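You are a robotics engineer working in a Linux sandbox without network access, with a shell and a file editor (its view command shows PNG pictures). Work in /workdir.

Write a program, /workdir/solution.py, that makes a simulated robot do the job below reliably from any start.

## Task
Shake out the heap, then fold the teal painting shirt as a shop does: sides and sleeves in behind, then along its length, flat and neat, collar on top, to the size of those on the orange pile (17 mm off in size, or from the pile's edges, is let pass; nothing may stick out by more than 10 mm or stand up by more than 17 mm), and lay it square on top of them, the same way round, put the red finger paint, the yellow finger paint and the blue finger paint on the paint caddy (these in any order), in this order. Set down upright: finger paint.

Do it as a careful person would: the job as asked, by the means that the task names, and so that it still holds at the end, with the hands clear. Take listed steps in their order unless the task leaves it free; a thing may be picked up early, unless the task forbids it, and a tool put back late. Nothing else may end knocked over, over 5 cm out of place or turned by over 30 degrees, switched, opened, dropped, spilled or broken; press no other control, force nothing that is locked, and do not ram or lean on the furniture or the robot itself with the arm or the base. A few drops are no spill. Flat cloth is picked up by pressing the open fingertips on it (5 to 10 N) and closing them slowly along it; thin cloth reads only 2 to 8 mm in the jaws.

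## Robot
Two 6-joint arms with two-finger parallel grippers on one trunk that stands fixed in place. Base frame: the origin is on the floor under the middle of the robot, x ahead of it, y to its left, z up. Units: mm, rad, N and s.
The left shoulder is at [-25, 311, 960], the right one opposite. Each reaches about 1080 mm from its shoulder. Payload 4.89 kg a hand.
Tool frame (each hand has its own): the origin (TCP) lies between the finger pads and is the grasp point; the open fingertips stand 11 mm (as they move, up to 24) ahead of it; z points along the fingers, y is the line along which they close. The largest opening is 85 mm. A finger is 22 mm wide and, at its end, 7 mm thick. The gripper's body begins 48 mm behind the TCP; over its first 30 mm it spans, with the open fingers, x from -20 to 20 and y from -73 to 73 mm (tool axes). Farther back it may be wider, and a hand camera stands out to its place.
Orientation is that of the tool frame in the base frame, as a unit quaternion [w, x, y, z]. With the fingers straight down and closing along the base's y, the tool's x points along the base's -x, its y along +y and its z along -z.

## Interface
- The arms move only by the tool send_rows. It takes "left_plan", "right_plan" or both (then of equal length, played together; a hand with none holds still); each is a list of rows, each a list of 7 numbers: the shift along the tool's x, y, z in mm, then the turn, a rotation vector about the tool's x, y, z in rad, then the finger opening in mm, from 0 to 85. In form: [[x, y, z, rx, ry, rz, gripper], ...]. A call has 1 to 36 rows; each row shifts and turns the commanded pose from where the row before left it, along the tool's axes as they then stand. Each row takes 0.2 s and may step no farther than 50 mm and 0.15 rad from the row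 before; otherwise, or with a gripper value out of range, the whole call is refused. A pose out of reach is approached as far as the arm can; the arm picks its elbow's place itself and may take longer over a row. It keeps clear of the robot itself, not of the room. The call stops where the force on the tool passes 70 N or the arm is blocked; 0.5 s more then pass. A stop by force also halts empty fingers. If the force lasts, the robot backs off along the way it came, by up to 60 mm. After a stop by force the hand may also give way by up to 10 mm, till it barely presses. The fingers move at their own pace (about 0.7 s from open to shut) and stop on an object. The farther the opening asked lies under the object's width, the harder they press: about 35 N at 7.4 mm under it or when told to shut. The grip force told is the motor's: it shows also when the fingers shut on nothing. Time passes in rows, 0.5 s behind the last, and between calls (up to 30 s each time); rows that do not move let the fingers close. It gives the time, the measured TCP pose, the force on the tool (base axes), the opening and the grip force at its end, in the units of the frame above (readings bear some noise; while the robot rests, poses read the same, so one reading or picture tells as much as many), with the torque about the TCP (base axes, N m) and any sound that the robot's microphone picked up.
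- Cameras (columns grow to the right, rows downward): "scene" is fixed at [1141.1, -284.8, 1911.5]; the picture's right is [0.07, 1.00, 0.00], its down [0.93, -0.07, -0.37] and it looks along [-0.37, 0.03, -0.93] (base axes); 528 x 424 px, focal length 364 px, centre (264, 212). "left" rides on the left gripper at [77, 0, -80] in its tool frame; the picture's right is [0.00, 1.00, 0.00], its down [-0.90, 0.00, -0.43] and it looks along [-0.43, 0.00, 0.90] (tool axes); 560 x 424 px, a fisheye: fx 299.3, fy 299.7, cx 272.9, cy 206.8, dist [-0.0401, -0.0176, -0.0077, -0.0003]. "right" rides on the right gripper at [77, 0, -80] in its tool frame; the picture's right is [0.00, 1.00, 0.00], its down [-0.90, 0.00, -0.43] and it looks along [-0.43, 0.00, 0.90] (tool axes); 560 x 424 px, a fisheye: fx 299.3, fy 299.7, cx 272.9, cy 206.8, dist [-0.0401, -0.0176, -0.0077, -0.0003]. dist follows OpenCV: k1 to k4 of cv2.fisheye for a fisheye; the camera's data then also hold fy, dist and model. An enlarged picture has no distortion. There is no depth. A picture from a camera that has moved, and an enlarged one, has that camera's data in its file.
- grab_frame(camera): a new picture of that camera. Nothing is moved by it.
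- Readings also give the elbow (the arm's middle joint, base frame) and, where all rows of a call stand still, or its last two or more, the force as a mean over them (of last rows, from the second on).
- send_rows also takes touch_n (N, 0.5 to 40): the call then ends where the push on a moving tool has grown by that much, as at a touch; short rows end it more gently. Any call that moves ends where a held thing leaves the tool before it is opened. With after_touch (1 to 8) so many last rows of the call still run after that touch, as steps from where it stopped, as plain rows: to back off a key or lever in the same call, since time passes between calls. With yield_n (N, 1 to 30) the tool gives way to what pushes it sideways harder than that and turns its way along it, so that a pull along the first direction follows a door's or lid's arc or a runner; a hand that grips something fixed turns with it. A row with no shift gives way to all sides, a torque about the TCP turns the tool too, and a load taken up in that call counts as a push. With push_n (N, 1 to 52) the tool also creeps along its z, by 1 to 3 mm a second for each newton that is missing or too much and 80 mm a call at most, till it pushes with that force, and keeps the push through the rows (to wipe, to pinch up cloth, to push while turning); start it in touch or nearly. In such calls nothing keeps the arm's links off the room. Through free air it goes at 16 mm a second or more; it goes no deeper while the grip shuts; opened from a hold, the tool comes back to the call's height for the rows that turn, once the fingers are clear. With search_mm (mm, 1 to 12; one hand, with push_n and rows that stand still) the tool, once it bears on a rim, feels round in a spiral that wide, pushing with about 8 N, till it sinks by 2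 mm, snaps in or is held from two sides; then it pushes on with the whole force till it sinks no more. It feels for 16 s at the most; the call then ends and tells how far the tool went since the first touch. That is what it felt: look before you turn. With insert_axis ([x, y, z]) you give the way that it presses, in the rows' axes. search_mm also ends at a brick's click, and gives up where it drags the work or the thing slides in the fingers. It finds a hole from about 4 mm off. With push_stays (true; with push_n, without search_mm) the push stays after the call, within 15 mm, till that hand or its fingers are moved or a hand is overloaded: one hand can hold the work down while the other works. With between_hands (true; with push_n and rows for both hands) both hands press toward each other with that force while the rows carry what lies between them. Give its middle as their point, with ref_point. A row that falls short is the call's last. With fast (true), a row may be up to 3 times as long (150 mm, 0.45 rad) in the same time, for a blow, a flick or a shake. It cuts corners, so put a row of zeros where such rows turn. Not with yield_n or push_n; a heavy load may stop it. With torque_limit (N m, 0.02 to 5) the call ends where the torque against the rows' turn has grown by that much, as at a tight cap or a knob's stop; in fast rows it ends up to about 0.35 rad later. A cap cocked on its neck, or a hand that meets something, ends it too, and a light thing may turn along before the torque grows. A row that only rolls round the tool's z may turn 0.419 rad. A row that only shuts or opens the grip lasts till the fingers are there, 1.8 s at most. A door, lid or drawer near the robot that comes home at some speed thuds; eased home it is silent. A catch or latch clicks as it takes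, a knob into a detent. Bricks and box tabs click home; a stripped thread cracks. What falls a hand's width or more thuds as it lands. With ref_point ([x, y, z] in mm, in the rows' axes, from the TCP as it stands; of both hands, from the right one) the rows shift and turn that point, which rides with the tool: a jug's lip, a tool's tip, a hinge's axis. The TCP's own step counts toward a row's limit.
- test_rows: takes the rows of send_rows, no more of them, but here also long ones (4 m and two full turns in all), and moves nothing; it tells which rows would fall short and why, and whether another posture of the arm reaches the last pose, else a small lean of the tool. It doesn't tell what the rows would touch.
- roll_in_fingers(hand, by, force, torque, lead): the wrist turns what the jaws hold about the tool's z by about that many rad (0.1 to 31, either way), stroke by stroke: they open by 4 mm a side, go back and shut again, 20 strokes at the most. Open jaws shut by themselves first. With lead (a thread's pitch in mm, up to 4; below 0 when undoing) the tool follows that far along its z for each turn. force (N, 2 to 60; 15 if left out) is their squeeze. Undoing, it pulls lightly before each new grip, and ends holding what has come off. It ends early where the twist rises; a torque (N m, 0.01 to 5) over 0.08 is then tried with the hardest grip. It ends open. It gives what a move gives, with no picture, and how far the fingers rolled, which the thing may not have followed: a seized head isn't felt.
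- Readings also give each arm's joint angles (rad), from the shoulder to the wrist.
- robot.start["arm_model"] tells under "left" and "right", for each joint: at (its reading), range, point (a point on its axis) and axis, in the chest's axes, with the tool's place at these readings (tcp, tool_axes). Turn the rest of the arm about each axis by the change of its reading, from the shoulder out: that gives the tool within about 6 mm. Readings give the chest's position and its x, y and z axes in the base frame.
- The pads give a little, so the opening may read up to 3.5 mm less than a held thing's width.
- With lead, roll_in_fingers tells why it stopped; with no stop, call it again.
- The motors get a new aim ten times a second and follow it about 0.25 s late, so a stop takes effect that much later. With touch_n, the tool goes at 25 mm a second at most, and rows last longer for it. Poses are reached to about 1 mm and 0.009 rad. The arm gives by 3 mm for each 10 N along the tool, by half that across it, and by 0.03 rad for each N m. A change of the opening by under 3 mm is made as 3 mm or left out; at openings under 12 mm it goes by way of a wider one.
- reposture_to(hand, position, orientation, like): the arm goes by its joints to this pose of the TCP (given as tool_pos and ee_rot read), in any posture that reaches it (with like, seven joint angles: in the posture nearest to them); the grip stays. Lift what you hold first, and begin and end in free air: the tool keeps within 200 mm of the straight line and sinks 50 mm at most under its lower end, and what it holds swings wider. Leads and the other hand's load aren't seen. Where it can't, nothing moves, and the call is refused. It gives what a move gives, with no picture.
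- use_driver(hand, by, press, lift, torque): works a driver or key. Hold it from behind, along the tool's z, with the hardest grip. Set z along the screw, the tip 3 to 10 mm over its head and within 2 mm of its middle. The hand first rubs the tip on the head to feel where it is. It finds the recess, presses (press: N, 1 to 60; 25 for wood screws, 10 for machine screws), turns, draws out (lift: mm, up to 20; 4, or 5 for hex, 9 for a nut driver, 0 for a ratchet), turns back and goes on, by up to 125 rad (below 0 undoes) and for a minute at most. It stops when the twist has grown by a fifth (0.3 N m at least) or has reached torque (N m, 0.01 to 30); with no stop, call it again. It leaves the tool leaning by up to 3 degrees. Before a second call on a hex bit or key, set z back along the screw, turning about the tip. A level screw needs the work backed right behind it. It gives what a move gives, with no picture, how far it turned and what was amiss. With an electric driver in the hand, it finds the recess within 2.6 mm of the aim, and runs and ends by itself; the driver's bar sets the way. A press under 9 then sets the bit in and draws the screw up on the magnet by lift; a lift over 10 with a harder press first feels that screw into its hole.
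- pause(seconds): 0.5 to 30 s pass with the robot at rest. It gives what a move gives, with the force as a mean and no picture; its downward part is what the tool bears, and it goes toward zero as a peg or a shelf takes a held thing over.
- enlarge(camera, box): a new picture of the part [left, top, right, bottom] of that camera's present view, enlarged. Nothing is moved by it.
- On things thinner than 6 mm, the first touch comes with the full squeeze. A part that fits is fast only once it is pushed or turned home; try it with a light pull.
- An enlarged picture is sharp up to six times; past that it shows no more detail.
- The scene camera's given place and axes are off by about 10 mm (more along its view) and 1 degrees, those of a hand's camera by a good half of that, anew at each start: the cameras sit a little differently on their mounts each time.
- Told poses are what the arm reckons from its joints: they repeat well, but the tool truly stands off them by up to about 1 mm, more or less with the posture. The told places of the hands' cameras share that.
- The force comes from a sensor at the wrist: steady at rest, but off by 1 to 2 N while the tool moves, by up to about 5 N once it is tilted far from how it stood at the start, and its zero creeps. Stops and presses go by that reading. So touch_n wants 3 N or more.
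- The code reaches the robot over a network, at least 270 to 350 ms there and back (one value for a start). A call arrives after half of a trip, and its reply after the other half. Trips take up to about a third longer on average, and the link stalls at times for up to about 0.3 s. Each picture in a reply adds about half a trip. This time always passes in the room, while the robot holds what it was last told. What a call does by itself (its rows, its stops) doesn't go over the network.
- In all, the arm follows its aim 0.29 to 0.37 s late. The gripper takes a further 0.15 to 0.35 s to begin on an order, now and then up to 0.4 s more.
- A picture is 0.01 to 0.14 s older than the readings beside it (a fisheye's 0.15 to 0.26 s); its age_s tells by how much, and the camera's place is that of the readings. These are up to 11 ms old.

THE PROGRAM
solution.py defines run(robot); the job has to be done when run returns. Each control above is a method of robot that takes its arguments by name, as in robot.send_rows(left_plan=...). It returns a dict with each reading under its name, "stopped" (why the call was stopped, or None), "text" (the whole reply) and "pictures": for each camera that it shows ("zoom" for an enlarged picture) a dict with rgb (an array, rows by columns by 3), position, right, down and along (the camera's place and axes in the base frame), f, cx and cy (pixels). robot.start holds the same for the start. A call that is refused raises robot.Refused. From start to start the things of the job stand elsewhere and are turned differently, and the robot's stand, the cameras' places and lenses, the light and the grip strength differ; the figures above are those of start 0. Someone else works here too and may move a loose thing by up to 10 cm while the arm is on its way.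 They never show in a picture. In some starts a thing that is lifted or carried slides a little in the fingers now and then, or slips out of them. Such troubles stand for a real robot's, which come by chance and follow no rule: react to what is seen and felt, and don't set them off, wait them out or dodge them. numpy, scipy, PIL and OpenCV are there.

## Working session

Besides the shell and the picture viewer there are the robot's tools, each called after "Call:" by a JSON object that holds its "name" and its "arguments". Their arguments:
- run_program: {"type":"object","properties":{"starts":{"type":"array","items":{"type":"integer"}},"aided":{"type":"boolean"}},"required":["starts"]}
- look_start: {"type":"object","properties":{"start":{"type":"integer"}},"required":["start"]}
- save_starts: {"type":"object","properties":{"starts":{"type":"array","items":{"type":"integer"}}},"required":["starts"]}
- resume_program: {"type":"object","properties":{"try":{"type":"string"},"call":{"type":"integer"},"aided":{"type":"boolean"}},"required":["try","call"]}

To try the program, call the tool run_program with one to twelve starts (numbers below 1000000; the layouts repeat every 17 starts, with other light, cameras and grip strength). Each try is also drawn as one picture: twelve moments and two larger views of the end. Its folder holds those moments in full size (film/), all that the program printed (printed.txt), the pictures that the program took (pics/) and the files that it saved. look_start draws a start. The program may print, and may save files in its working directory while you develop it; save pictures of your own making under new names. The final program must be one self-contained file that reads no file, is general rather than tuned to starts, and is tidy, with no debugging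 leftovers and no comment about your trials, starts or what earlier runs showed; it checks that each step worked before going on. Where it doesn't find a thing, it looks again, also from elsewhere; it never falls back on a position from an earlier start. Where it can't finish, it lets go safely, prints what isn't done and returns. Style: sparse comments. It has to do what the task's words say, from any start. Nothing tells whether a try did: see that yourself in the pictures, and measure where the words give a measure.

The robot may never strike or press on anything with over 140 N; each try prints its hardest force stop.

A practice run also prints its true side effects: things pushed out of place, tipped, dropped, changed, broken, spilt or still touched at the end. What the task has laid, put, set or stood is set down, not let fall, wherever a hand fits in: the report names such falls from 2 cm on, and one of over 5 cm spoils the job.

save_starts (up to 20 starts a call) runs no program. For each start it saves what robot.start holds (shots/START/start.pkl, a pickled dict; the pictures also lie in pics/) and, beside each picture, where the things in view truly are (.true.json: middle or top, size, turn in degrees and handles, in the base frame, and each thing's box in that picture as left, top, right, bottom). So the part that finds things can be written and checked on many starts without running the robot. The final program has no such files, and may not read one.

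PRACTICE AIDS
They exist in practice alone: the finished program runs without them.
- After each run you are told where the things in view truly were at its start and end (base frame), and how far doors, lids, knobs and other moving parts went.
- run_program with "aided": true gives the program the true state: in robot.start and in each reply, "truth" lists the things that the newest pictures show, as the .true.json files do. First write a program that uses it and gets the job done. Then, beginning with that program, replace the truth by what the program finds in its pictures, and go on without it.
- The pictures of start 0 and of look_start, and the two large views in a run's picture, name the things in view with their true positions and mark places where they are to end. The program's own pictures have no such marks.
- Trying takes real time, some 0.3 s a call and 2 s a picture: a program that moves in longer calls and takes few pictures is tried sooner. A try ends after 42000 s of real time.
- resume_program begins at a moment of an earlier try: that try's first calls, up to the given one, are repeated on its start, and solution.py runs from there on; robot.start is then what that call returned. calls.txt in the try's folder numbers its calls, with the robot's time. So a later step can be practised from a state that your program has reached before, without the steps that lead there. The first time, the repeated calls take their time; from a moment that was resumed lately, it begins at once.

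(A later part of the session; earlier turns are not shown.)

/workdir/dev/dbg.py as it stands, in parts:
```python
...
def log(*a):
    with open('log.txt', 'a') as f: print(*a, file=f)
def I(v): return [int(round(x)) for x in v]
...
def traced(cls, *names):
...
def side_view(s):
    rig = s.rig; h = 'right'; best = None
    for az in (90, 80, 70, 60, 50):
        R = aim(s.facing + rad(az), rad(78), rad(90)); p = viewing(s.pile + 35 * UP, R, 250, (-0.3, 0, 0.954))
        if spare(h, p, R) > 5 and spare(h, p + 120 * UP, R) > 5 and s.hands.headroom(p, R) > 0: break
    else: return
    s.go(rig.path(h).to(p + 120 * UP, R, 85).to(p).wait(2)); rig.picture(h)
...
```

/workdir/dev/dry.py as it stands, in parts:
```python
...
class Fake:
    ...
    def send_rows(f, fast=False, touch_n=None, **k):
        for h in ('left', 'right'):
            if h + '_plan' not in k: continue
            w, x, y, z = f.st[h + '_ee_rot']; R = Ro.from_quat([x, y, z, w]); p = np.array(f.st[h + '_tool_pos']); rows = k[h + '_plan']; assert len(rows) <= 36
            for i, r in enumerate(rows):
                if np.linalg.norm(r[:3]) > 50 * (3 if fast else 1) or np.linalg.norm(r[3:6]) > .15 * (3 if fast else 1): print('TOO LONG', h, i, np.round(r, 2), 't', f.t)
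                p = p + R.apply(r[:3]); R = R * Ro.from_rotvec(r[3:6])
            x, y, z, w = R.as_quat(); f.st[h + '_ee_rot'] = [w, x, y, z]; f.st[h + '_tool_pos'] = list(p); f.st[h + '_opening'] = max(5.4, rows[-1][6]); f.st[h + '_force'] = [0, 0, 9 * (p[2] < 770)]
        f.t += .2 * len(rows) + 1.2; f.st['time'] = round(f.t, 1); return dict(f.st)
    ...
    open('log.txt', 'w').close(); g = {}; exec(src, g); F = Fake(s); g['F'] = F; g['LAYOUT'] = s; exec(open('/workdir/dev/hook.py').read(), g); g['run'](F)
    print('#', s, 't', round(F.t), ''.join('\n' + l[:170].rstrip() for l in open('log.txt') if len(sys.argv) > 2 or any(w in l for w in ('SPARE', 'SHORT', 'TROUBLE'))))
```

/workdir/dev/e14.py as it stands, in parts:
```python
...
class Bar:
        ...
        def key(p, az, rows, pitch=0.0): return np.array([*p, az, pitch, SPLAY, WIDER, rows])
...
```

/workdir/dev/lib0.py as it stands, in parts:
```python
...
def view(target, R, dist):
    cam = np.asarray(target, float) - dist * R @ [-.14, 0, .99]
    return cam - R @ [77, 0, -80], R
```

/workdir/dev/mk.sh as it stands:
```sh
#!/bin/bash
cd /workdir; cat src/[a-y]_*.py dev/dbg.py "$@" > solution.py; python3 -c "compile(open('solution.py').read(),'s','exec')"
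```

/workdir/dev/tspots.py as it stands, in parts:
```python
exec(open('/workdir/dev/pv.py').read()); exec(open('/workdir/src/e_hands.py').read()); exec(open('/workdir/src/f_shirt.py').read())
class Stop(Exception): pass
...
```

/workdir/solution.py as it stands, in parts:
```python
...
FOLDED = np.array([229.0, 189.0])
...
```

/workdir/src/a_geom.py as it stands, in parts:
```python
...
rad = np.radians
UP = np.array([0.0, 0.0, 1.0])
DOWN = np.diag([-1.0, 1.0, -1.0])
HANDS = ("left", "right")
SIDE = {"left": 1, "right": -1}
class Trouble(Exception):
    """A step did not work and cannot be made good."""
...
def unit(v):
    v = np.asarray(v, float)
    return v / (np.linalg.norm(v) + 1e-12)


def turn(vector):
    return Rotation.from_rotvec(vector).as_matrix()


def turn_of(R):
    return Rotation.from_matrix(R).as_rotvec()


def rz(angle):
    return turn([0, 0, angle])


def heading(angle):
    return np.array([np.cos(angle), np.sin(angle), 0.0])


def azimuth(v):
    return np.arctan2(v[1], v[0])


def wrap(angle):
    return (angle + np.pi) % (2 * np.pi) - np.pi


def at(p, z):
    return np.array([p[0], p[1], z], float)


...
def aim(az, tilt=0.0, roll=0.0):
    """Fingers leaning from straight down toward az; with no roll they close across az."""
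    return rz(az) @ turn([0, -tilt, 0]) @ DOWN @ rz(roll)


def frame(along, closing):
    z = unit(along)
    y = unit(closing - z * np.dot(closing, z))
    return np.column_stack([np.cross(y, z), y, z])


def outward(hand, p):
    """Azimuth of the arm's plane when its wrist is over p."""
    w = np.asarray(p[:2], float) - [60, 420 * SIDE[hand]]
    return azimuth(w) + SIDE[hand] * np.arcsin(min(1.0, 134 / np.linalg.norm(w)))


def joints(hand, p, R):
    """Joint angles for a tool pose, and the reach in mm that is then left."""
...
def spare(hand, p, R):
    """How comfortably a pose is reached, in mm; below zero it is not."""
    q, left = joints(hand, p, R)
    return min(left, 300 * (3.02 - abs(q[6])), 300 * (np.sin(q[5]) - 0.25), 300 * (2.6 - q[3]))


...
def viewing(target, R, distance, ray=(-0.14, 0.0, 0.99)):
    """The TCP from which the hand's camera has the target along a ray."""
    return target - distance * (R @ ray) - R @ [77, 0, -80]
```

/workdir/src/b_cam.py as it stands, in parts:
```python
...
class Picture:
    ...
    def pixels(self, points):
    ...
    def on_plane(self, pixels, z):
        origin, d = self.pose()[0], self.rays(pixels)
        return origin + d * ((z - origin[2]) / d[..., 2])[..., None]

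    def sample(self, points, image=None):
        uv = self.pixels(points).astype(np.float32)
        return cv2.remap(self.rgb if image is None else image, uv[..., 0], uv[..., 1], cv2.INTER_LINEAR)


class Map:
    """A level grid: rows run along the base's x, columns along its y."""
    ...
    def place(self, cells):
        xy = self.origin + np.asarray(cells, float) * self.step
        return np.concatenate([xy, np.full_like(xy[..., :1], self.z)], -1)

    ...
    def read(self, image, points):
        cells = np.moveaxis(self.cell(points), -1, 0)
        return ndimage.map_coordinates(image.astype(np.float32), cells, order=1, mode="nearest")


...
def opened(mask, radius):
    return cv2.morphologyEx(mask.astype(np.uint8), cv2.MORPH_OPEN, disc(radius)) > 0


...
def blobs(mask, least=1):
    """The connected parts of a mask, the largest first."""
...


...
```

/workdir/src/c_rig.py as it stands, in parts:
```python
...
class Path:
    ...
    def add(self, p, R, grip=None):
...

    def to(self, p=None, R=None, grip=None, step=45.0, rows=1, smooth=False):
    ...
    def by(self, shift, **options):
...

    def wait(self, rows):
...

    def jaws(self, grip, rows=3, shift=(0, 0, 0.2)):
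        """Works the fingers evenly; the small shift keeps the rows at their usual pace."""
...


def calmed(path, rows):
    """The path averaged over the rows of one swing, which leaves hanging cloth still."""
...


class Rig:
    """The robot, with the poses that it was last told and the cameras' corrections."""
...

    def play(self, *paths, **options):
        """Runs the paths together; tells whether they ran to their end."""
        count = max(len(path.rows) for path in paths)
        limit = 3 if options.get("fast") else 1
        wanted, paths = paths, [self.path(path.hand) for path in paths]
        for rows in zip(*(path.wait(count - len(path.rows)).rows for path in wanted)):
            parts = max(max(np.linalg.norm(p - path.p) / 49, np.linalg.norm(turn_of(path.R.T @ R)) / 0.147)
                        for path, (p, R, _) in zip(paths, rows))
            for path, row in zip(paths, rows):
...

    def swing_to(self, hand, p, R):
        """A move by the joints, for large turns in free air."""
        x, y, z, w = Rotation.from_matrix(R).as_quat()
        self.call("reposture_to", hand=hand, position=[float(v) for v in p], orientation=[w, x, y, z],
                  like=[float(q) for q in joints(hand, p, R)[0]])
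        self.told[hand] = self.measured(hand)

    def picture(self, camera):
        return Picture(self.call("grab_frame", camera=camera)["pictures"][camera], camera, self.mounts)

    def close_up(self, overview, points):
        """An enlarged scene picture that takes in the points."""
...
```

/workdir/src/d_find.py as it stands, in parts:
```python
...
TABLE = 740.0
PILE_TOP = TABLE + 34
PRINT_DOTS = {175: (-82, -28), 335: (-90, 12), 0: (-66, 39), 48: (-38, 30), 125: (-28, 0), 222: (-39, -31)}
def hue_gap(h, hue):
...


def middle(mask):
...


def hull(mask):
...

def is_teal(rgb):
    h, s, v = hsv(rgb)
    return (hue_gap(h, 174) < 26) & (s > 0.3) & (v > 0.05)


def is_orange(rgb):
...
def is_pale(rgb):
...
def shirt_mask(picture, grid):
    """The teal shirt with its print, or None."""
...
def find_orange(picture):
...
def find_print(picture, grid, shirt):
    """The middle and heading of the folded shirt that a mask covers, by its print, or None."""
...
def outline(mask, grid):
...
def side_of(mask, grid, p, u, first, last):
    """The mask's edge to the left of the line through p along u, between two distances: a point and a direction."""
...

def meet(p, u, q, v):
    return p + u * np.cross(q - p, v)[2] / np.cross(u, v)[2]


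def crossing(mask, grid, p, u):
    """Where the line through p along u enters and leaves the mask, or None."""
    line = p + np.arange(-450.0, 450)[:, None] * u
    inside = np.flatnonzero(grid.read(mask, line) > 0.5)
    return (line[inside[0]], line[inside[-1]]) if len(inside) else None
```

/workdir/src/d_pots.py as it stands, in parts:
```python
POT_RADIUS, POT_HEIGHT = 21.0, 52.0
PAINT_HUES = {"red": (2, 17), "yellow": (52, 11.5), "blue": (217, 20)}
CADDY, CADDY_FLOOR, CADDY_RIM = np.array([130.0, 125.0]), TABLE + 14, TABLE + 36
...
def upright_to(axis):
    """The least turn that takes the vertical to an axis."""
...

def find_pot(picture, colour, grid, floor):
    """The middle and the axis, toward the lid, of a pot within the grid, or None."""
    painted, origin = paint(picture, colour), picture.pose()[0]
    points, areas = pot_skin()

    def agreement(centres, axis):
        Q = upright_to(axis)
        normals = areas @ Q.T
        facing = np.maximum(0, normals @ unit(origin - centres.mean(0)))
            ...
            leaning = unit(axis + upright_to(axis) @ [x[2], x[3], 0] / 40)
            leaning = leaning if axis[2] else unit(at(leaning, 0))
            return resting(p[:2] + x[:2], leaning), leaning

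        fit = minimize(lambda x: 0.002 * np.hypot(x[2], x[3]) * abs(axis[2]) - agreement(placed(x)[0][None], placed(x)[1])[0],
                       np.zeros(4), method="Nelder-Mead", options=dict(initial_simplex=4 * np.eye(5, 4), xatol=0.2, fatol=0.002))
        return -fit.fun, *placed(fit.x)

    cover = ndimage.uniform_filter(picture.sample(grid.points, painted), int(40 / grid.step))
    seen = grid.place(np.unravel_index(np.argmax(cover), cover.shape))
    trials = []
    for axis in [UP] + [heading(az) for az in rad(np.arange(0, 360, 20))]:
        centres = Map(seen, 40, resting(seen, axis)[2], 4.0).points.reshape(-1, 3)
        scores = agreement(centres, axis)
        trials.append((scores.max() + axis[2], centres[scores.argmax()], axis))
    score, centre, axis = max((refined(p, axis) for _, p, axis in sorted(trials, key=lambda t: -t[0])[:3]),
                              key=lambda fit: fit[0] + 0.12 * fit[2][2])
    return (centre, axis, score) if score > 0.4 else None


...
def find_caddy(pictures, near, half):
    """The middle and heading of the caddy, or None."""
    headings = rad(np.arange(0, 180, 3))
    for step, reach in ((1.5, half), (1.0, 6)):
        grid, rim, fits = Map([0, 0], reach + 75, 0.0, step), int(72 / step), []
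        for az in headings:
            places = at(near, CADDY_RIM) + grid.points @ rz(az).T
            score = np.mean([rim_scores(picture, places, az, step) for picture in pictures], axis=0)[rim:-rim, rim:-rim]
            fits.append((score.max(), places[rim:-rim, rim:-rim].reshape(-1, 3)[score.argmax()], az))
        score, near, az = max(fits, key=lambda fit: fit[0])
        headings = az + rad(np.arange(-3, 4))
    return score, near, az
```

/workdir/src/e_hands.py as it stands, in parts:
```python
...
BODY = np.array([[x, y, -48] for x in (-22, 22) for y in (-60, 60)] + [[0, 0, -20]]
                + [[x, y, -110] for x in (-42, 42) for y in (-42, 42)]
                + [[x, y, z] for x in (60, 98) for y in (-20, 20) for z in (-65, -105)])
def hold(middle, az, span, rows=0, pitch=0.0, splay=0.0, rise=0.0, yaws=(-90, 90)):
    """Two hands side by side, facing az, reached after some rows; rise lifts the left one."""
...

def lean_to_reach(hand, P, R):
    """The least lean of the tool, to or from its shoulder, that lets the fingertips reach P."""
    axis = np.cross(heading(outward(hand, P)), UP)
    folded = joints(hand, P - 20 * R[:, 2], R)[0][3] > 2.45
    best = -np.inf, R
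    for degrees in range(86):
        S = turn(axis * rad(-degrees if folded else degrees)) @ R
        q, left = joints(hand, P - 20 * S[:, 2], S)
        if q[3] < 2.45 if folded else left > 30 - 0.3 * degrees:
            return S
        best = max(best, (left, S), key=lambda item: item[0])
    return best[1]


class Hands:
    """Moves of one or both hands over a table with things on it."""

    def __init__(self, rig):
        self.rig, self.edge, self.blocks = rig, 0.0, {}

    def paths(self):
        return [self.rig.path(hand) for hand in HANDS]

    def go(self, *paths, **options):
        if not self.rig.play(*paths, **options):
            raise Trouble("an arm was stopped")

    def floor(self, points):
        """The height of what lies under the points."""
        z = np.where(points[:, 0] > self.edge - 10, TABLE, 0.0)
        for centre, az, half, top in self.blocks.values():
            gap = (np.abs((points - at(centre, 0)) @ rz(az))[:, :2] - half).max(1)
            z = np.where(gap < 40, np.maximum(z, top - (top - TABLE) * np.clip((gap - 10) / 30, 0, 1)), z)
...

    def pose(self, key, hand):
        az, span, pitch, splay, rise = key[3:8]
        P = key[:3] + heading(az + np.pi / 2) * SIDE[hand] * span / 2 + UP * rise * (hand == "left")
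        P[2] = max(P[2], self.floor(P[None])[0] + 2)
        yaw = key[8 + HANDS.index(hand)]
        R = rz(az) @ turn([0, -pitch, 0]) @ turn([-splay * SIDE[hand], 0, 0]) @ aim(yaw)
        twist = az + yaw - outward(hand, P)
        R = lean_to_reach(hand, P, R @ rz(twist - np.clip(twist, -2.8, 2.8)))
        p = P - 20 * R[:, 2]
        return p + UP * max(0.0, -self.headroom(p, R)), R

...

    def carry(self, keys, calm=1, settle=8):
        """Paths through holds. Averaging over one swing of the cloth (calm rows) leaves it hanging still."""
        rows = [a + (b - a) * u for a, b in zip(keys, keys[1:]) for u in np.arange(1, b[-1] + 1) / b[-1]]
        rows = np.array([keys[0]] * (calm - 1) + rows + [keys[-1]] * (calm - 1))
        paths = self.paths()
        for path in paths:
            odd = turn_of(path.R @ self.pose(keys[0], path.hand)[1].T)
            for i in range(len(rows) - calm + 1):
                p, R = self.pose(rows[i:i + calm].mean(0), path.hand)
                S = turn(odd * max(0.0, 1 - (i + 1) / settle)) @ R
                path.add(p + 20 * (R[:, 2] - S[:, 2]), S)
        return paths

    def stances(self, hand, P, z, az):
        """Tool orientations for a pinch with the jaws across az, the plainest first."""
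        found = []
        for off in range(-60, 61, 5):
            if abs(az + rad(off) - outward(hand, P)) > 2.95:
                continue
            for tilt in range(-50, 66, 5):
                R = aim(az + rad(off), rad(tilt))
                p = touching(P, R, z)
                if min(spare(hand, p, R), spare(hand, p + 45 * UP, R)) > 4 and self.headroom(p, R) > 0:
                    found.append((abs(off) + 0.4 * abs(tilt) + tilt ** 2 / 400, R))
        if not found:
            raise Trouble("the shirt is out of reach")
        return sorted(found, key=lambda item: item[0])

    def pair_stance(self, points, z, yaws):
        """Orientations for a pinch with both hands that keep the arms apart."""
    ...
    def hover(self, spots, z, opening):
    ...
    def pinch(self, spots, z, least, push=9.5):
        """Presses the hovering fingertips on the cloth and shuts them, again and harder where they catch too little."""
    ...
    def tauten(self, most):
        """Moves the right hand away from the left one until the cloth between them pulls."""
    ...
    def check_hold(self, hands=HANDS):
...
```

```bash
cd /workdir && mkdir -p old && cp -r src old/src_ctx5 && python3 - <<'E'
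import re
def sub(f,a,b):
    s=open(f).read(); assert s.count(a)==1,(f,a,s.count(a)); open(f,'w').write(s.replace(a,b))
def between(f,a,b,new):
    s=open(f).read(); i=s.index(a); j=s.index(b,i) if b else len(s); open(f,'w').write(s[:i]+new+s[j:])
P='src/d_pots.py'
sub(P,'def find_pot(picture, colour, grid, floor):','''def inside(caddy, p, margin=0.0):
    return bool((np.abs((p - caddy[0]) @ rz(caddy[1]))[:2] < CADDY / 2 - margin).all())


def find_pot(picture, colour, grid, caddy):''')
sub(P,'''    cover = ndimage.uniform_filter(picture.sample(grid.points, painted), int(40 / grid.step))
    seen = grid.place(np.unravel_index(np.argmax(cover), cover.shape))
''','''    cover = picture.sample(grid.points, painted)
    cover = ndimage.uniform_filter(cover, int(40 / grid.step)) - ndimage.uniform_filter(cover, int(90 / grid.step))
    seen = grid.place(np.unravel_index(np.argmax(cover), cover.shape))
    ring = at(seen, TABLE) + [[36 * heading(az) for az in rad(np.arange(0, 360, 10))]]
    floor = CADDY_FLOOR if inside(caddy, seen) else TABLE + 6 * (is_pale(picture.sample(ring)).mean() > 0.4)
''')
sub(P,'return (centre, axis, score) if score > 0.4 else None','return (centre, axis) if score > 0.4 else None')
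sub(P,'return score, near, az','return (near, az) if score > 0.8 else None')
sub(P,'''POT_RADIUS, POT_HEIGHT''','''POT_RADIUS, POT_HEIGHT''')
H='src/e_hands.py'
between(H,'class Hands:','    def pose(self','''class Hands:
    """Moves of one or both hands with cloth."""

    def __init__(self, rig, table):
        self.rig, self.table, self.go, self.paths = rig, table, rig.go, rig.paths

    def headroom(self, p, R):
        points = p + BODY @ R.T
        return (points[:, 2] - self.table.floor(points)).min() - 4

''')
sub(H,'self.floor(P[None])','self.table.floor(P[None])')
between(H,'    def carry(self','    def stances','''    def rigid(self, az):
        """The present hold, and poses for holds that keep the hands as they stand to each other; span adds to theirs."""
        held = {hand: (p + 20 * R[:, 2], R) for hand, (p, R) in self.rig.told.items()}
        centre = (held["left"][0] + held["right"][0]) / 2

        def pose(key, hand, lean=True):
            offset = rz(key[3] - az) @ (held[hand][0] - centre)
            P = key[:3] + offset + unit(offset) * key[4] / 2
            R = rz(key[3]) @ turn([0, -key[5], 0]) @ rz(-az) @ held[hand][1]
            if lean and joints(hand, P - 20 * R[:, 2], R)[1] < 2:
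                R = lean_to_reach(hand, P, R, 3, 0)
            return P - 20 * R[:, 2], R

        return hold(centre, az, 0), pose

    def carry(self, keys, calm=1, pose=None):
        """Paths through holds. Averaging over one swing of the cloth (calm rows) leaves it hanging still."""
        pose = pose or self.pose
        rows = [a + (b - a) * u for a, b in zip(keys, keys[1:]) for u in np.arange(1, b[-1] + 1) / b[-1]]
        rows = np.array([keys[0]] * (calm - 1) + rows + [keys[-1]] * (calm - 1))
        paths = self.paths()
        for path in paths:
            odd = turn_of(path.R @ pose(keys[0], path.hand)[1].T)
            for i in range(len(rows) - calm + 1):
                p, R = pose(rows[i:i + calm].mean(0), path.hand)
                S = turn(odd * max(0.0, 1 - (i + 1) / 8)) @ R
                path.add(p + 20 * (R[:, 2] - S[:, 2]), S)
        return paths

''')
sub(H,'def lean_to_reach(hand, P, R):','def lean_to_reach(hand, P, R, margin=30, easing=0.3):')
sub(H,'left > 30 - 0.3 * degrees','left > margin - easing * degrees')
open(H,'a').write('')
s=open(H).read().rstrip()+'''

    def release(self, paths, opening, retreat, withdraw=0.0):
        """Opens the fingers at the end of the paths, draws them out of the cloth and clears the view."""
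        for path in paths:
            path.jaws(opening, 1).wait(2)
            for shift in (retreat - withdraw * path.R[:, 2], 60 * UP):
                P = path.p + 20 * path.R[:, 2] + shift
                R = lean_to_reach(path.hand, P, path.R)
                path.to(P - 20 * R[:, 2], R, rows=2)
        self.table.clear_view(paths)

    def pinch_both(self, points, yaws, opening, least, z=TABLE - 2.5):
        spots = dict(zip(HANDS, zip(points, self.pair_stance(points, z, yaws))))
        self.hover(spots, z, opening)
        self.pinch(spots, z, least)


'''
open(H,'w').write(s)
R='src/c_rig.py'
sub(R,'''    def play(self''','''    def paths(self):
        return [self.path(hand) for hand in HANDS]

    def go(self, *paths, **options):
        if not self.play(*paths, **options):
            raise Trouble("an arm was stopped")

    def play(self''')
between(R,'    def swing_to','    def picture','')
sub('src/d_find.py','(hue_gap(h, 174) < 26)','(hue_gap(h, 172) < 23)')
E
cat > src/d_table.py <<'E'
class Table:
    """What is known of the table: its near edge and the orange pile."""

    def __init__(self, rig):
        self.rig, self.overview = rig, rig.picture("scene")
        self.edge = self.pile = self.facing = self.rim = self.right = None

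    def look(self, centre, half, z=TABLE + 4, step=1.0):
        grid = Map(centre, half, z, step)
        corners = grid.points[::grid.shape[0] - 1, ::grid.shape[1] - 1].reshape(-1, 3)
        return self.rig.close_up(self.overview, corners), grid

    def survey(self):
        """Views the table with all cameras, makes them agree, and finds the edge and the pile."""
        rig = self.rig
        orange = find_orange(self.overview)
        if orange is None:
            rig.go(*(path.to([330, 400 * SIDE[path.hand], 1100], DOWN) for path in rig.paths()))
            orange = find_orange(rig.picture("scene"))
        if orange is None:
            raise Trouble("the orange pile was not found")
        pile, right = orange.mean(0), orange[:, 1].min()
        edge = find_edge(self.overview, [right - 380, right - 40])
        targets = {"left": at(pile, TABLE) + [-110, 130, 0], "right": np.array([edge + 200, right - 230, TABLE])}
        pictures = [self.look(targets["right"], 330)[0], self.look(targets["left"] + [60, 30, 0], 260)[0]]
        for off, tilt, roll, distance in ((0, 25, 80, 330), (0, 10, 0, 430), (35, 20, -60, 330)):
            paths = []
            for hand, target in targets.items():
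                R = aim(outward(hand, target) - SIDE[hand] * rad(off), rad(tilt), -SIDE[hand] * rad(roll))
                paths.append(rig.path(hand).to(viewing(target, R, distance + 40 * (hand == "left")), R, 85).wait(2))
            rig.go(*paths)
            pictures += [rig.picture(hand) for hand in HANDS]
        calibrate(pictures, rig.mounts, Map([880, right - 60], [340, 620], TABLE, 2.0))
        self.edge, self.right, self.pile = find_edge(pictures[0], [right - 380, right - 40]), right, pile
        self.clear_view()
        if not (self.find_pile() or self.find_pile()):
            raise Trouble("the orange pile was not found")

    def find_pile(self):
        """Looks where the pile was; tells whether its print was seen."""
        picture, grid = self.look(self.pile, 240, PILE_TOP)
        parts = blobs(opened(is_orange(picture.sample(grid.points)), 4), 8000)
        found = parts and find_print(picture, grid, parts[0])
        if found:
            self.pile, self.facing = found
            self.rim = picture.on_plane(picture.pixels(outline(hull(parts[0]), grid)), PILE_TOP - 12)
            self.right = self.rim[:, 1].min()
        return bool(found)

    def floor(self, points):
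        """The height of what lies under the points."""
        gap = (np.abs((points - self.pile) @ rz(self.facing))[:, :2] - FOLDED / 2).max(1)
        z = TABLE + (PILE_TOP + 8 - TABLE) * np.clip((52 - gap) / 30, 0, 1)
        return np.where(points[:, 0] > self.edge - 10, z, 0.0)

    def clear_view(self, paths=None):
        left, right = paths or self.rig.paths()
        left.to([self.edge - 100, self.right + 130, 960], aim(rad(-60)))
        right.to([self.edge - 70, self.right - 480, 960], aim(rad(100)))
        self.rig.go(left, right)


E
sed -i 's/^PILE_TOP = TABLE + 34/PILE_TOP = TABLE + 34\nFOLDED = np.array([229.0, 189.0])/' src/d_find.py
cat > src/f_shirt.py <<'E'
# ---------------------------------------------------------------- the shirt

WIDTH, FOLD_LINE = 325.0, 92.0
HOOK = np.array([580.0, 20.0, 1340.0])


class Shirt:
    """Shakes the shirt out, folds it and lays it on the pile."""

    hem_inset, stroke, inset = 62, 0, 34

    def __init__(self, rig, table):
        self.rig, self.table, self.hands = rig, table, Hands(rig, table)
        self.go, self.carry = rig.go, self.hands.carry

    def look(self):
        for _ in range(2):
            picture, grid = self.table.look([self.table.edge + 190, self.table.right - 170], [260, 350])
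            mask = shirt_mask(picture, grid)
            if mask is not None:
                return mask, grid
        raise Trouble("the shirt is not where it was laid")

    def hang_by_cuff(self):
        """A cuff lies open at the heap's right end."""
        rig = self.rig
        grid = Map([820, 150], [280, 600], TABLE + 20, 2.0)
        mask = shirt_mask(rig.picture("scene"), grid)
        if mask is None:
            raise Trouble("the teal shirt was not found")
        heap = at(grid.place(middle(mask)), TABLE)
        picture, grid = self.table.look(heap, 220, TABLE + 2)
        R = aim(rad(20), rad(10))
        self.go(rig.path("left").to(viewing(heap + [20, -50, 0], R, 300), R, 85).wait(2), self.scan_path(62))
        mask = footprint([picture, rig.picture("left")], grid)
        if mask is None:
            raise Trouble("the teal shirt was not found")
        rim = outline(mask, grid)
        corner = rim[np.argmax(rim @ heading(rad(-72)))]
        inward = unit(grid.place(middle(mask)) - corner)
        P, az = corner + 19 * inward, azimuth(inward) - np.pi / 2
        spots = {"left": (P, self.hands.stances("left", P, TABLE, az)[0][1])}
        self.hands.hover(spots, TABLE, 32)
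        self.hands.pinch(spots, TABLE - 1, 2.0, 7)
        above = at(P, 1000) - [20, 0, 0]
        path = rig.path("left").to(above, lean_to_reach("left", above, aim(az))).to([660, 180, 1260], aim(az, rad(20)), step=40)
        self.go(calmed(path.to(HOOK, aim(rad(20), rad(15)), step=30), 6).wait(4))

    def scan_path(self, degrees):
        R = aim(rad(degrees), rad(60))
        return self.rig.path("right").to(viewing(HOOK - 480 * UP, R, 290, (-0.43, 0, 0.9)), R, 85).wait(2)

    def find_free_cuff(self):
        """Two ends hang lowest: a corner of the hem, and the free cuff on the side away from the neck."""
        pictures = []
        for degrees in (62, 88, 114, 140):
            self.go(self.scan_path(degrees))
            pictures.append(self.rig.picture("right"))
        p, R = self.rig.told["left"]
        ends = hanging_ends(pictures, p - 480 * UP)
        if ends is None:
            raise Trouble("the shirt does not hang from the hand")
        gap = ends[0] - ends[1]
        return ends if np.cos(azimuth(gap) - azimuth(-R[:, 0]) + rad(75)) + gap[2] / 30 > 0 else ends[::-1]

    def take_free_cuff(self):
        rig = self.rig
        for _ in range(4):
            cuff, hem = self.find_free_cuff()
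            for az in sorted(rad(np.arange(50, 141, 5)), key=lambda az: abs(wrap(az - azimuth(hem - cuff)))):
                R = aim(az, rad(65))
                p = cuff + 20 * UP - 8 * R[:, 2]
                if min(spare("right", p - back * R[:, 2], R) for back in (0, 55, 110)) > 10:
                    break
            self.go(rig.path("right").to(p - 110 * R[:, 2], R, 78).to(p, step=30))
            rig.play(rig.path("right").to(grip=0))
            if rig.opening("right") > 2:
                break
            self.go(rig.path("right").jaws(78).to(p - 110 * R[:, 2]))
        self.hands.check_hold()

    def shake_and_spread(self):
        """Holding both cuffs, draws the shirt over the table's edge: it lies face down, hem near."""
        y = max(self.table.right - 185, -375)

        def over(x, height, rows):
            return hold([self.table.edge + x, y, TABLE + height], 0, 410, rows, yaws=(80, 90))

        paths = self.rig.paths()
        for path in paths:
            path.to(*self.hands.pose(over(-70, 380, 0), path.hand), rows=20)
        self.go(*(calmed(path, 3) for path in paths))
        self.hands.check_hold()
        shake = [over(-70, height, 1) for height in (380, 440, 440, 330, 330, 440, 440, 330, 330, 380, 380)]
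        self.go(*self.carry(shake), fast=True)
        self.hands.check_hold()
        keys = [shake[-1], over(-70, 380, 2), over(-60, 130, 7), over(290, 170, 11), over(325, 50, 4)]
        self.hands.release(self.carry(keys), 40, [0, 0, 30])

    def turn_over(self):
        """By the corners of the hem: the shirt then lies face up, collar near, with a pleat across it."""
        edge = self.table.edge
        mask, grid = self.look()
        rim = outline(mask, grid)
        a, b = (rim[np.argmax(rim @ [-1, 0.8 * side, 0])] for side in (1, -1))
        v = unit(a - b)
        u = np.cross(v, UP)
        self.hands.pinch_both([a + 14 * (u - v), b + 14 * (u + v)], azimuth(u) + rad([-90, 90]), 32, 2.7)
        start = self.hands.held(0)
        span, y = start[4] + 6, max(self.table.right - 180, -330 + 0.9 * (edge - 590))

        def over(x, height, rows):
            return hold([edge + x, y, TABLE + height], 0, span, rows)

        keys = [start, hold(start[:3] + [20, 0, 60], start[3], span, 2), over(90, 290, 6), over(40, 470, 5), over(18, 445, 2)]
        self.go(*self.carry(keys, 5))
        self.hands.check_hold()
        keys = [keys[-1], over(42, 418, 2), over(88, 385, 3), over(160, 310, 4), over(235, 235, 3), over(145, 160, 5),
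                over(295, 30, 7), over(322, 8, 2)]
        self.hands.release(self.carry(keys), 40, [15, 0, 0], 35)

    def fold_sides(self):
        """Lifts the shirt by one fold line, so that this side drops behind, and lays it down over the other side."""
        table = self.table
        mask, grid = self.look()
        rim, centre = outline(mask, grid), grid.place(middle(mask))
        hem, v = side_of(mask, grid, centre, heading(-np.pi / 2), -110, 110)
        u = np.cross(UP, v)
        side = crossing(mask, grid, hem - 55 * u, v)[1] + 55 * u
        left, right = (rim[np.argmax(rim @ (-u + 0.25 * sign * v))] for sign in (-1, 1))
        across = unit(unit(right - left) + v)
        shoulder = crossing(mask, grid, right + (FOLD_LINE - 55) * across, np.cross(UP, across))[0]
        points = [shoulder + 14 * u, side - (WIDTH / 2 - FOLD_LINE) * v - self.hem_inset * u]
        self.hands.pinch_both(points, [azimuth(u)] * 2, 30, 3.0)
        span, yaws = 363.0 - self.hem_inset, (-90, -90)
        x, y = table.rim[table.rim[:, 0] < table.edge + 220, :2].T
        y = (y + 0.7 * np.maximum(0, x - table.edge - 173)).min(initial=table.right + 60) - 46

        def over(x, height, rows, pitch=0.0):
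            return hold([table.edge + x, y - span / 2, TABLE + height], 0, span, rows, pitch, yaws=yaws)

        start = self.hands.held(np.pi / 2, yaws=yaws)
        keys = [start, hold(start[:3] + [0, 15, 50], start[3] - 0.1, start[4], 2, yaws=yaws),
                hold([table.edge + 135, y - 110, TABLE + 200], 0.6, span - 25, 7, yaws=yaws), over(-50, 370, 8)]
        self.go(*self.carry(keys, 5))
        self.hands.tauten(52)
        self.hands.check_hold()
        span, k = self.hands.held(0)[4] - 3, self.stroke
        keys = [over(-50, 370, 0), over(-45, 210, 6), over(220, 210, 10), over(198, 175, 3, 0.15), over(163 - k / 2, 120, 4, 0.5),
                over(132 - k, 70, 3, 0.8), over(105 - k, 40, 2, 0.95), over(40, 26, 4, 0.95), over(18, 14, 2, 0.95)]
        self.hands.release(self.carry(keys), 14, [-20, 0, 20])

    def fold_onto_pile(self):
        """Lifts the strip by its middle, so that it hangs doubled, and lays it on the pile, collar first."""
        table, opening = self.table, 54
        mask, grid = self.look()
        table.find_pile()
        centre = grid.place(middle(mask))
        sides = [side_of(mask, grid, centre, heading(sign * np.pi / 2), -150, 150) for sign in (1, -1)]
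        u = unit(sides[0][1] - sides[1][1])
        v = np.cross(u, UP)
        centre += (((outline(mask, grid) - centre) @ u).max() - 231) * u
        a, b = crossing(mask, grid, centre, v)
        self.hands.pinch_both([a + (self.inset + 3) * v, b - self.inset * v], azimuth(u) + rad([-90, 90]), opening, 4.8, TABLE)
        start, pose = self.hands.rigid(azimuth(u))
        u = heading(table.facing)

        def over(x, height, rows, pitch):
            return hold(table.pile + x * u + (8 + height) * UP, table.facing, 3, rows, pitch)

        def reach(x, pitch):
            return min(spare(hand, *pose(over(x, 228, 0, pitch), hand, False)) for hand in HANDS)

        choices = [(x, pitch) for x in range(112, 80, -4) for pitch in (0.3, 0.5, 0.7, 0.9, 1.1, 1.3)]
        ahead, pitch = max(choices, key=lambda choice: min(2, reach(*choice)))
        keys = [start, hold(start[:3] + [0, 10, 60], start[3], 3, 2), hold(start[:3] + [0, 40, 220], start[3], 3, 5),
                hold(start[:3] + [40, 150, 300], 0.4, 3, 9, 0.15), over(ahead - 15, 250, 9, pitch), over(ahead, 228, 2, pitch)]
        self.go(*(path.wait(2) for path in self.carry(keys, 4, pose)))
        self.hands.check_hold()
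        end = -112 + 0.84 * (opening / 2 - 7)
        keys = [keys[-1], over(ahead - 8, 205, 1, pitch), over(-10, 110, 6, max(0.7, pitch)), over(end + 23, 40, 4, 1.0),
                over(end, 14, 3, 1.0)]
        self.hands.release(self.carry(keys, 1, pose), 20, -34 * u + 18 * UP)


E
cat > src/g_paints.py <<'E'
# ---------------------------------------------------------------- the paints

CARRY = TABLE + 140


def hand_points(opening):
    """Points on the fingers and the body of a hand, in its tool frame."""
    fingers = [[x, side * (opening / 2 + y), z] for side in (1, -1) for x in (-11, 0, 11)
               for y, z in ((0, 22), (8, 22), (9, 0), (14, -15), (28, -35))]
    return np.concatenate([fingers, BODY, [[x, y, -48] for x in (-22, 22) for y in (-30, 0, 30)]])


class Paints:
    """Stands the pots in the caddy with the right hand."""

    def __init__(self, rig, table):
        self.rig, self.table, self.pots, self.caddy = rig, table, {}, None

    def survey(self):
        """Finds the caddy and the pots from above, and what is missing with the hand's camera."""
        rig, table = self.rig, self.table
        table.clear_view()
        centre = np.array([table.edge + 250, table.right - 640, TABLE])
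        picture, grid = table.look(centre, [310, 330], TABLE + 45, 3.0)
        self.pots, self.caddy = {}, None
        for shift in (100, -100, None):
            self.caddy = self.caddy or find_caddy([picture], centre + [80, 0, 0], 260)
            for colour in PAINT_HUES if self.caddy else ():
                self.pots[colour] = self.pots.get(colour) or find_pot(picture, colour, grid, self.caddy)
            if shift is None or self.caddy and all(self.pots.values()):
                break
            R = aim(outward("right", centre), rad(20), rad(90))
            rig.go(rig.path("right").to(viewing(centre + [0, shift, 0], R, 380, (-0.43, 0, 0.9)), R, 85).wait(2))
            picture = rig.picture("right")
        if not self.caddy:
            raise Trouble("the paint caddy was not found")
        self.pots = {colour: pot for colour, pot in self.pots.items() if pot}

    def missing(self):
        home = [colour for colour, (centre, axis) in self.pots.items() if axis[2] > 0.9 and inside(self.caddy, centre, 20)]
        return [colour for colour in PAINT_HUES if colour not in home]

    def clearance(self, points, held):
        """How near the points come to the table, the caddy and the other pots when they are lowered from above."""
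        gaps = [points[:, 2] - np.where(points[:, 0] > self.table.edge - 8, TABLE + 3, 0)]
        aside = (np.abs((points - self.caddy[0]) @ rz(self.caddy[1]))[:, :2] - CADDY / 2).max(1)
        gaps.append(np.maximum(np.abs(aside + 2) - 2, points[:, 2] - CADDY_RIM + 4))
        for centre, axis in (pot for colour, pot in self.pots.items() if colour != held):
            aside = np.linalg.norm((points - centre)[:, :2], axis=1) - POT_RADIUS - 12 * (axis[2] < 0.5)
            gaps.append(np.maximum(aside, points[:, 2] - centre[2] - POT_HEIGHT / 2))
        return np.min(gaps)

    def holds(self, colour, centre, axis, grasp, opening):
        """The poses, with their costs, in which a grasp holds a pot; the fingertips end at its middle."""
        tilt, roll = grasp
        standing, points = axis[2] > 0.7, hand_points(opening)
        Q = np.eye(3) if standing else upright_to(axis)
        p = centre + POT_HEIGHT / 2 * (axis - Q @ UP) + Q @ UP * (22 * np.cos(tilt) + 11 * np.sin(tilt))
        found = []
        for az in azimuth(axis) + rad(np.arange(0, 360, 10)):
            R = Q @ aim(az, tilt, roll)
            reach = min(spare("right", p, R), spare("right", at(p, CARRY), R))
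            room = self.clearance(p + points @ R.T, colour) if reach > 4 else 0
            if room > 1.5:
                # Jaws that close along a pot's lean set it straight.
                askew = 60 * abs(axis @ heading(az)) if standing else 60 * abs(R[2, 1])
                found.append((askew - 2 * min(room, 10) - 0.2 * min(reach, 30), p, R))
        return found

    def places(self, colour, grasp, avoid=()):
        """Holds that stand the pot in a free corner of the caddy, the far ones cheaper."""
        others = [centre for name, (centre, _) in self.pots.items() if name != colour] + list(avoid)
        found = []
        for corner in ([29, 27, 0], [29, -27, 0], [-29, 27, 0], [-29, -27, 0]):
            slot = at(self.caddy[0] + rz(self.caddy[1]) @ corner, CADDY_FLOOR + POT_HEIGHT / 2)
            gap = min([54] + [np.linalg.norm((slot - centre)[:2]) for centre in others])
            far = (slot - self.caddy[0]) @ heading(outward("right", slot))
            if gap > 45:
                found += [(cost - 0.3 * far - 2 * gap, p, R) for cost, p, R in self.holds(colour, slot, UP, grasp, 52)]
        return found

    @staticmethod
    def wrist(p, R):
        return joints("right", p, R)[0][6]

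    def plan(self, colour):
        """The grasp and the pose to pick with that also serve best for setting the pot down."""
        plans = []
        for grasp in [(rad(tilt), roll) for tilt in (0, 10, 20, 30, 40, 50, 60) for roll in (0, np.pi)]:
            places = sorted(self.places(colour, grasp), key=lambda item: item[0])[:12]
            for cost, p, R in self.holds(colour, *self.pots[colour], grasp, 66) if places else ():
                rest = min(more + 3 * abs(self.wrist(p, R) - self.wrist(q, S)) for more, q, S in places)
                plans.append((cost + rest + 8 * grasp[0] + 2 * abs(self.wrist(p, R) - self.wrist(*self.rig.told["right"])), grasp, p, R))
        if not plans:
            raise Trouble(f"the {colour} paint cannot be reached")
        return min(plans, key=lambda item: item[0])[1:]

    def pick(self, colour):
        """Looks again from over the pot, grips its lid and lifts it; gives the grasp, or None where that failed."""
        rig = self.rig
        for _ in range(3):
            grasp, p, R = self.plan(colour)
            if np.linalg.norm(rig.told["right"][0] - at(p, CARRY)) < 15 and rig.told["right"][1][:, 1] @ R[:, 1] > 0.9:
                break
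            rig.go(rig.path("right").to(at(p, CARRY), R, 66).wait(2))
            centre, axis = self.pots[colour]
            pot = find_pot(rig.picture("right"), colour, Map(centre, 130, centre[2] + 20, 3.0), self.caddy)
            if pot is None:
                return None
            if axis[2] > 0.7 < pot[1][2] and np.linalg.norm(pot[0] - centre) < 15:
                pot = pot[0] + POT_HEIGHT / 2 * (pot[1] - axis), axis
            self.pots[colour] = pot
        rig.go(rig.path("right").to(at(p, CARRY), R, 66).to(p + 45 * UP))
        if rig.play(rig.path("right").to(p, step=15), touch_n=8):
            rig.play(rig.path("right").to(grip=37))
        if not self.holding():
            rig.play(rig.path("right").to(grip=66))
        rig.play(rig.path("right").to(at(rig.told["right"][0], CARRY), step=25))
        return grasp if self.holding() else None

    def holding(self):
        return 38 < self.rig.opening("right") < 47

    def set_down(self, colour, grasp):
        """Looks again from over the caddy and lowers the pot until it stands."""
        rig, avoid = self.rig, []
        for _ in range(6):
            here = rig.told["right"]
            places = self.places(colour, grasp, avoid) or self.places(colour, grasp)
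            if not places:
                raise Trouble(f"there is no place for the {colour} paint")
            _, p, R = min(places, key=lambda item: item[0] + 3 * abs(self.wrist(*item[1:]) - self.wrist(*here)))
            if np.linalg.norm(here[0] - at(p, CARRY)) > 15:
                rig.play(rig.path("right").to(at(p, CARRY), R, step=30).wait(2))
                if not self.holding():
                    return
                self.follow_caddy()
                continue
            for inward in (0.0, 0.3):
                spot = p + inward * at(self.caddy[0] - p, 0)
                rig.play(rig.path("right").to(spot + 68 * UP, R))
                rig.play(rig.path("right").to(spot - 8 * UP, step=10), touch_n=4)
                if not self.holding() or rig.told["right"][0][2] < p[2] + 15:
                    rig.play(rig.path("right").to(grip=52))
                    rig.go(rig.path("right").by(40 * UP, step=15).to(at(spot, CARRY)))
                    return
                rig.play(rig.path("right").to(at(spot, CARRY)))
            avoid.append(p)
        raise Trouble(f"the {colour} paint could not be set down")

    def follow_caddy(self):
        old, az = self.caddy
        found = find_caddy([self.table.look(old, 200, CADDY_RIM)[0], self.rig.picture("right")], old, 115)
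        if found:
            spin = rz(wrap(4 * (found[1] - az)) / 4)
            for colour, (centre, axis) in self.pots.items():
                if inside(self.caddy, centre):
                    self.pots[colour] = found[0] + spin @ (centre - old), axis
            self.caddy = found

    def put_away(self):
        self.survey()
        for _ in range(9):
            waiting = [colour for colour in self.missing() if colour in self.pots]
            if not waiting:
                break
            colour = min(waiting, key=lambda name: (self.pots[name][1][2] > 0.7, self.pots[name][0][0]))
            grasp = self.pick(colour)
            if grasp:
                self.set_down(colour, grasp)
            self.survey()
        if self.missing():
            raise Trouble("not on the caddy: " + ", ".join(self.missing()))


E
cat > dev/p1.py <<'E'
traced(Table, 'survey'); traced(Paints, 'pick', 'set_down', 'follow_caddy')
_ps = Paints.survey
def _s(self):
    TAG[0] = 'psurvey'; _ps(self); log('pots', {c: (I(p), round(np.degrees(np.arccos(min(1, a[2]))))) for c, (p, a) in self.pots.items()}, 'caddy', I(self.caddy[0]), round(np.degrees(self.caddy[1])))
Paints.survey = _s
def run(robot):
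    rig = Rig(robot); t = Table(rig)
    try: t.survey(); Paints(rig, t).put_away(); print('all in')
    except Trouble as e: log('TROUBLE', e); print(e); TAG[0] = 'trouble'; rig.picture('scene')
    finally: dump()
E
python3 - <<'E'
def sub(f,a,b):
    s=open(f).read(); assert s.count(a)==1,(f,a,s.count(a)); open(f,'w').write(s.replace(a,b))
sub('/workdir/src/d_find.py','''def crossing(mask, grid, p, u):
    """Where the line through p along u enters and leaves the mask, or None."""''','''def crossing(mask, grid, p, u):
    """Where the line through p along u enters and leaves the mask."""''')
sub('/workdir/src/d_find.py','''    return (line[inside[0]], line[inside[-1]]) if len(inside) else None
''','''    if not len(inside):
        raise Trouble("the shirt does not lie as it should")
    return line[inside[0]], line[inside[-1]]
''')
sub('/workdir/src/d_find.py','''def meet(p, u, q, v):
    return p + u * np.cross(q - p, v)[2] / np.cross(u, v)[2]


''','')
s=open('/workdir/dev/dbg.py').read()
s=s.replace("s.facing","s.table.facing").replace("s.pile","s.table.pile")
open('/workdir/dev/dbg.py','w').write(s)
E
cat > dev/hook.py <<'E'
calibrate = lambda *a: None
dump = lambda: None
_fe = find_edge
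find_edge = lambda p, y: 591 if _fe(p, y) < 615 else 641
_fp = footprint
footprint = lambda pics, grid: _fp(pics[:1], grid)
_az = rad([-135, -90, -45, 15][LAYOUT % 4])
hanging_ends = lambda *a: np.array([HOOK + [8, 0, -480] + 65 * heading(_az), HOOK + [8, 0, -500] - 40 * heading(_az)])
def _fake(sh):
    s = sh.table
    grid = Map([s.edge + 190, s.right - 170], [260, 350], 744); x, y = grid.points[..., 0] - s.edge, grid.points[..., 1]
    if TAG[0] == 'turn_over': yc = max(s.right - 185, -375); m = (x > 35) & (x < 330) & (abs(y - yc) < 165)
    elif TAG[0] == 'fold_sides': yc = max(s.right - 180, -330 + 0.9 * (s.edge - 590)); m = (x > 35 + 0.6 * abs(abs(y - yc) - 55)) & (x < 335) & (abs(y - yc) < 162)
    else: top = LEFTY[0] + 46; m = (x > 12) & (x < 186) & (y < top) & (y > top - 435)
    return m, grid
Shirt.look = _fake
_rel = Hands.release; LEFTY = [0]
def _r(s, paths, *a): LEFTY[0] = paths[0].p[1] + 20 * paths[0].R[1, 2]; _rel(s, paths, *a)
Hands.release = _r
_P = dict(zip(PAINT_HUES, [(np.array(t['centre']), UP if t['tilt'] < 45 else heading(np.pi)) for t in F.things if t['name'] == 'finger paint']))
_C = [(at(t['centre'], 776), rad(t['yaw'])) for t in F.things if 'caddy' in t['name']][0]
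find_pot = lambda p, c, *a: _P[c]
find_caddy = lambda *a: _C
_sd = Paints.set_down
def _set(s, c, g):
    _sd(s, c, g); _P[c] = at(s.rig.told['right'][0], 780), UP; log('GRASP', c, np.degrees(g).round())
Paints.set_down = _set
E
sed -i "s/f.st\[h + '_opening'\] = max(5.4, rows\[-1\]\[6\])/f.st[h + '_opening'] = 41 if rows[-1][6] == 37 else max(5.4, rows[-1][6])/; s/('SPARE', 'SHORT', 'TROUBLE')/('SPARE', 'SHORT', 'TROUBLE', 'GRASP')/" dev/dry.py
dev/mk.sh dev/p1.py && time python3 dev/dry.py all 2>&1 | tr '\n' ' ' | sed 's/# /\n/g; s/GRASP//g; s/all in//g'
```

```text
 
0 t 88   blue [ 30. 180.]  red [ 20. 180.]  yellow [20.  0.]  
1 t 87   blue [ 30. 180.]  yellow [30.  0.]  red [ 10. 180.]  
2 t 88   blue [20.  0.]  yellow [20.  0.]  red [0. 0.]  
3 t 87   blue [ 20. 180.]  red [ 20. 180.]  yellow [10.  0.]  
4 t 88   blue [ 10. 180.]  red [10.  0.]  yellow [0. 0.]  
5 t 92     SPARE set_down right 8 / 16 -3 [824, -852, 880] [-0.72  1.04  0.    1.46  3.75  1.38 -3.03] 207  blue [ 40. 180.]  yellow [30.  0.]  red [ 30. 180.]  
6 t 89   blue [ 30. 180.]  red [30.  0.]  yellow [ 20. 180.]  
7 t 87   blue [ 30. 180.]  red [ 20. 180.]  yellow [20.  0.]  
8 t 87   blue [ 10. 180.]  yellow [10.  0.]  red [0. 0.]  
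9 t 85   blue [ 10. 180.]  yellow [10.  0.]  red [ 10. 180.]  
10 t 85   blue [ 10. 180.]  yellow [10.  0.]  red [10.  0.]  
11 t 92   blue [ 50. 180.]  red [30.  0.]  yellow [ 10. 180.]  
12 t 89   blue [10.  0.]  red [ 10. 180.]  yellow [0. 0.]  
13 t 89   blue [ 30. 180.]  red [ 20. 180.]  yellow [20.  0.]  
14 t 87   blue [ 10. 180.]  yellow [10.  0.]  red [0. 0.]  
15 t 88   blue [10.  0.]  red [ 10. 180.]  yellow [10.  0.]  
16 t 86   blue [ 20. 180.]  yellow [10.  0.]  red [0. 0.] 
real	1m51.935s
user	1m49.534s
sys	0m0.635s
```

```bash
cd /workdir && python3 - <<'E'
def sub(f,a,b):
    s=open(f).read(); assert s.count(a)==1,(f,a,s.count(a)); open(f,'w').write(s.replace(a,b))
sub('src/g_paints.py','if reach > 4 else 0','if reach > 4 and abs(self.wrist(p, R)) < 2.8 else 0')
E
dev/mk.sh dev/p1.py && python3 dev/dry.py 5,11 2>&1 | tr '\n' ' '
```

```text
all in # 5 t 92  GRASP blue [ 50. 180.] GRASP yellow [30.  0.] GRASP red [ 30. 180.] all in # 11 t 92  GRASP blue [ 50. 180.] GRASP red [30.  0.] GRASP yellow [ 10. 180.] 
```

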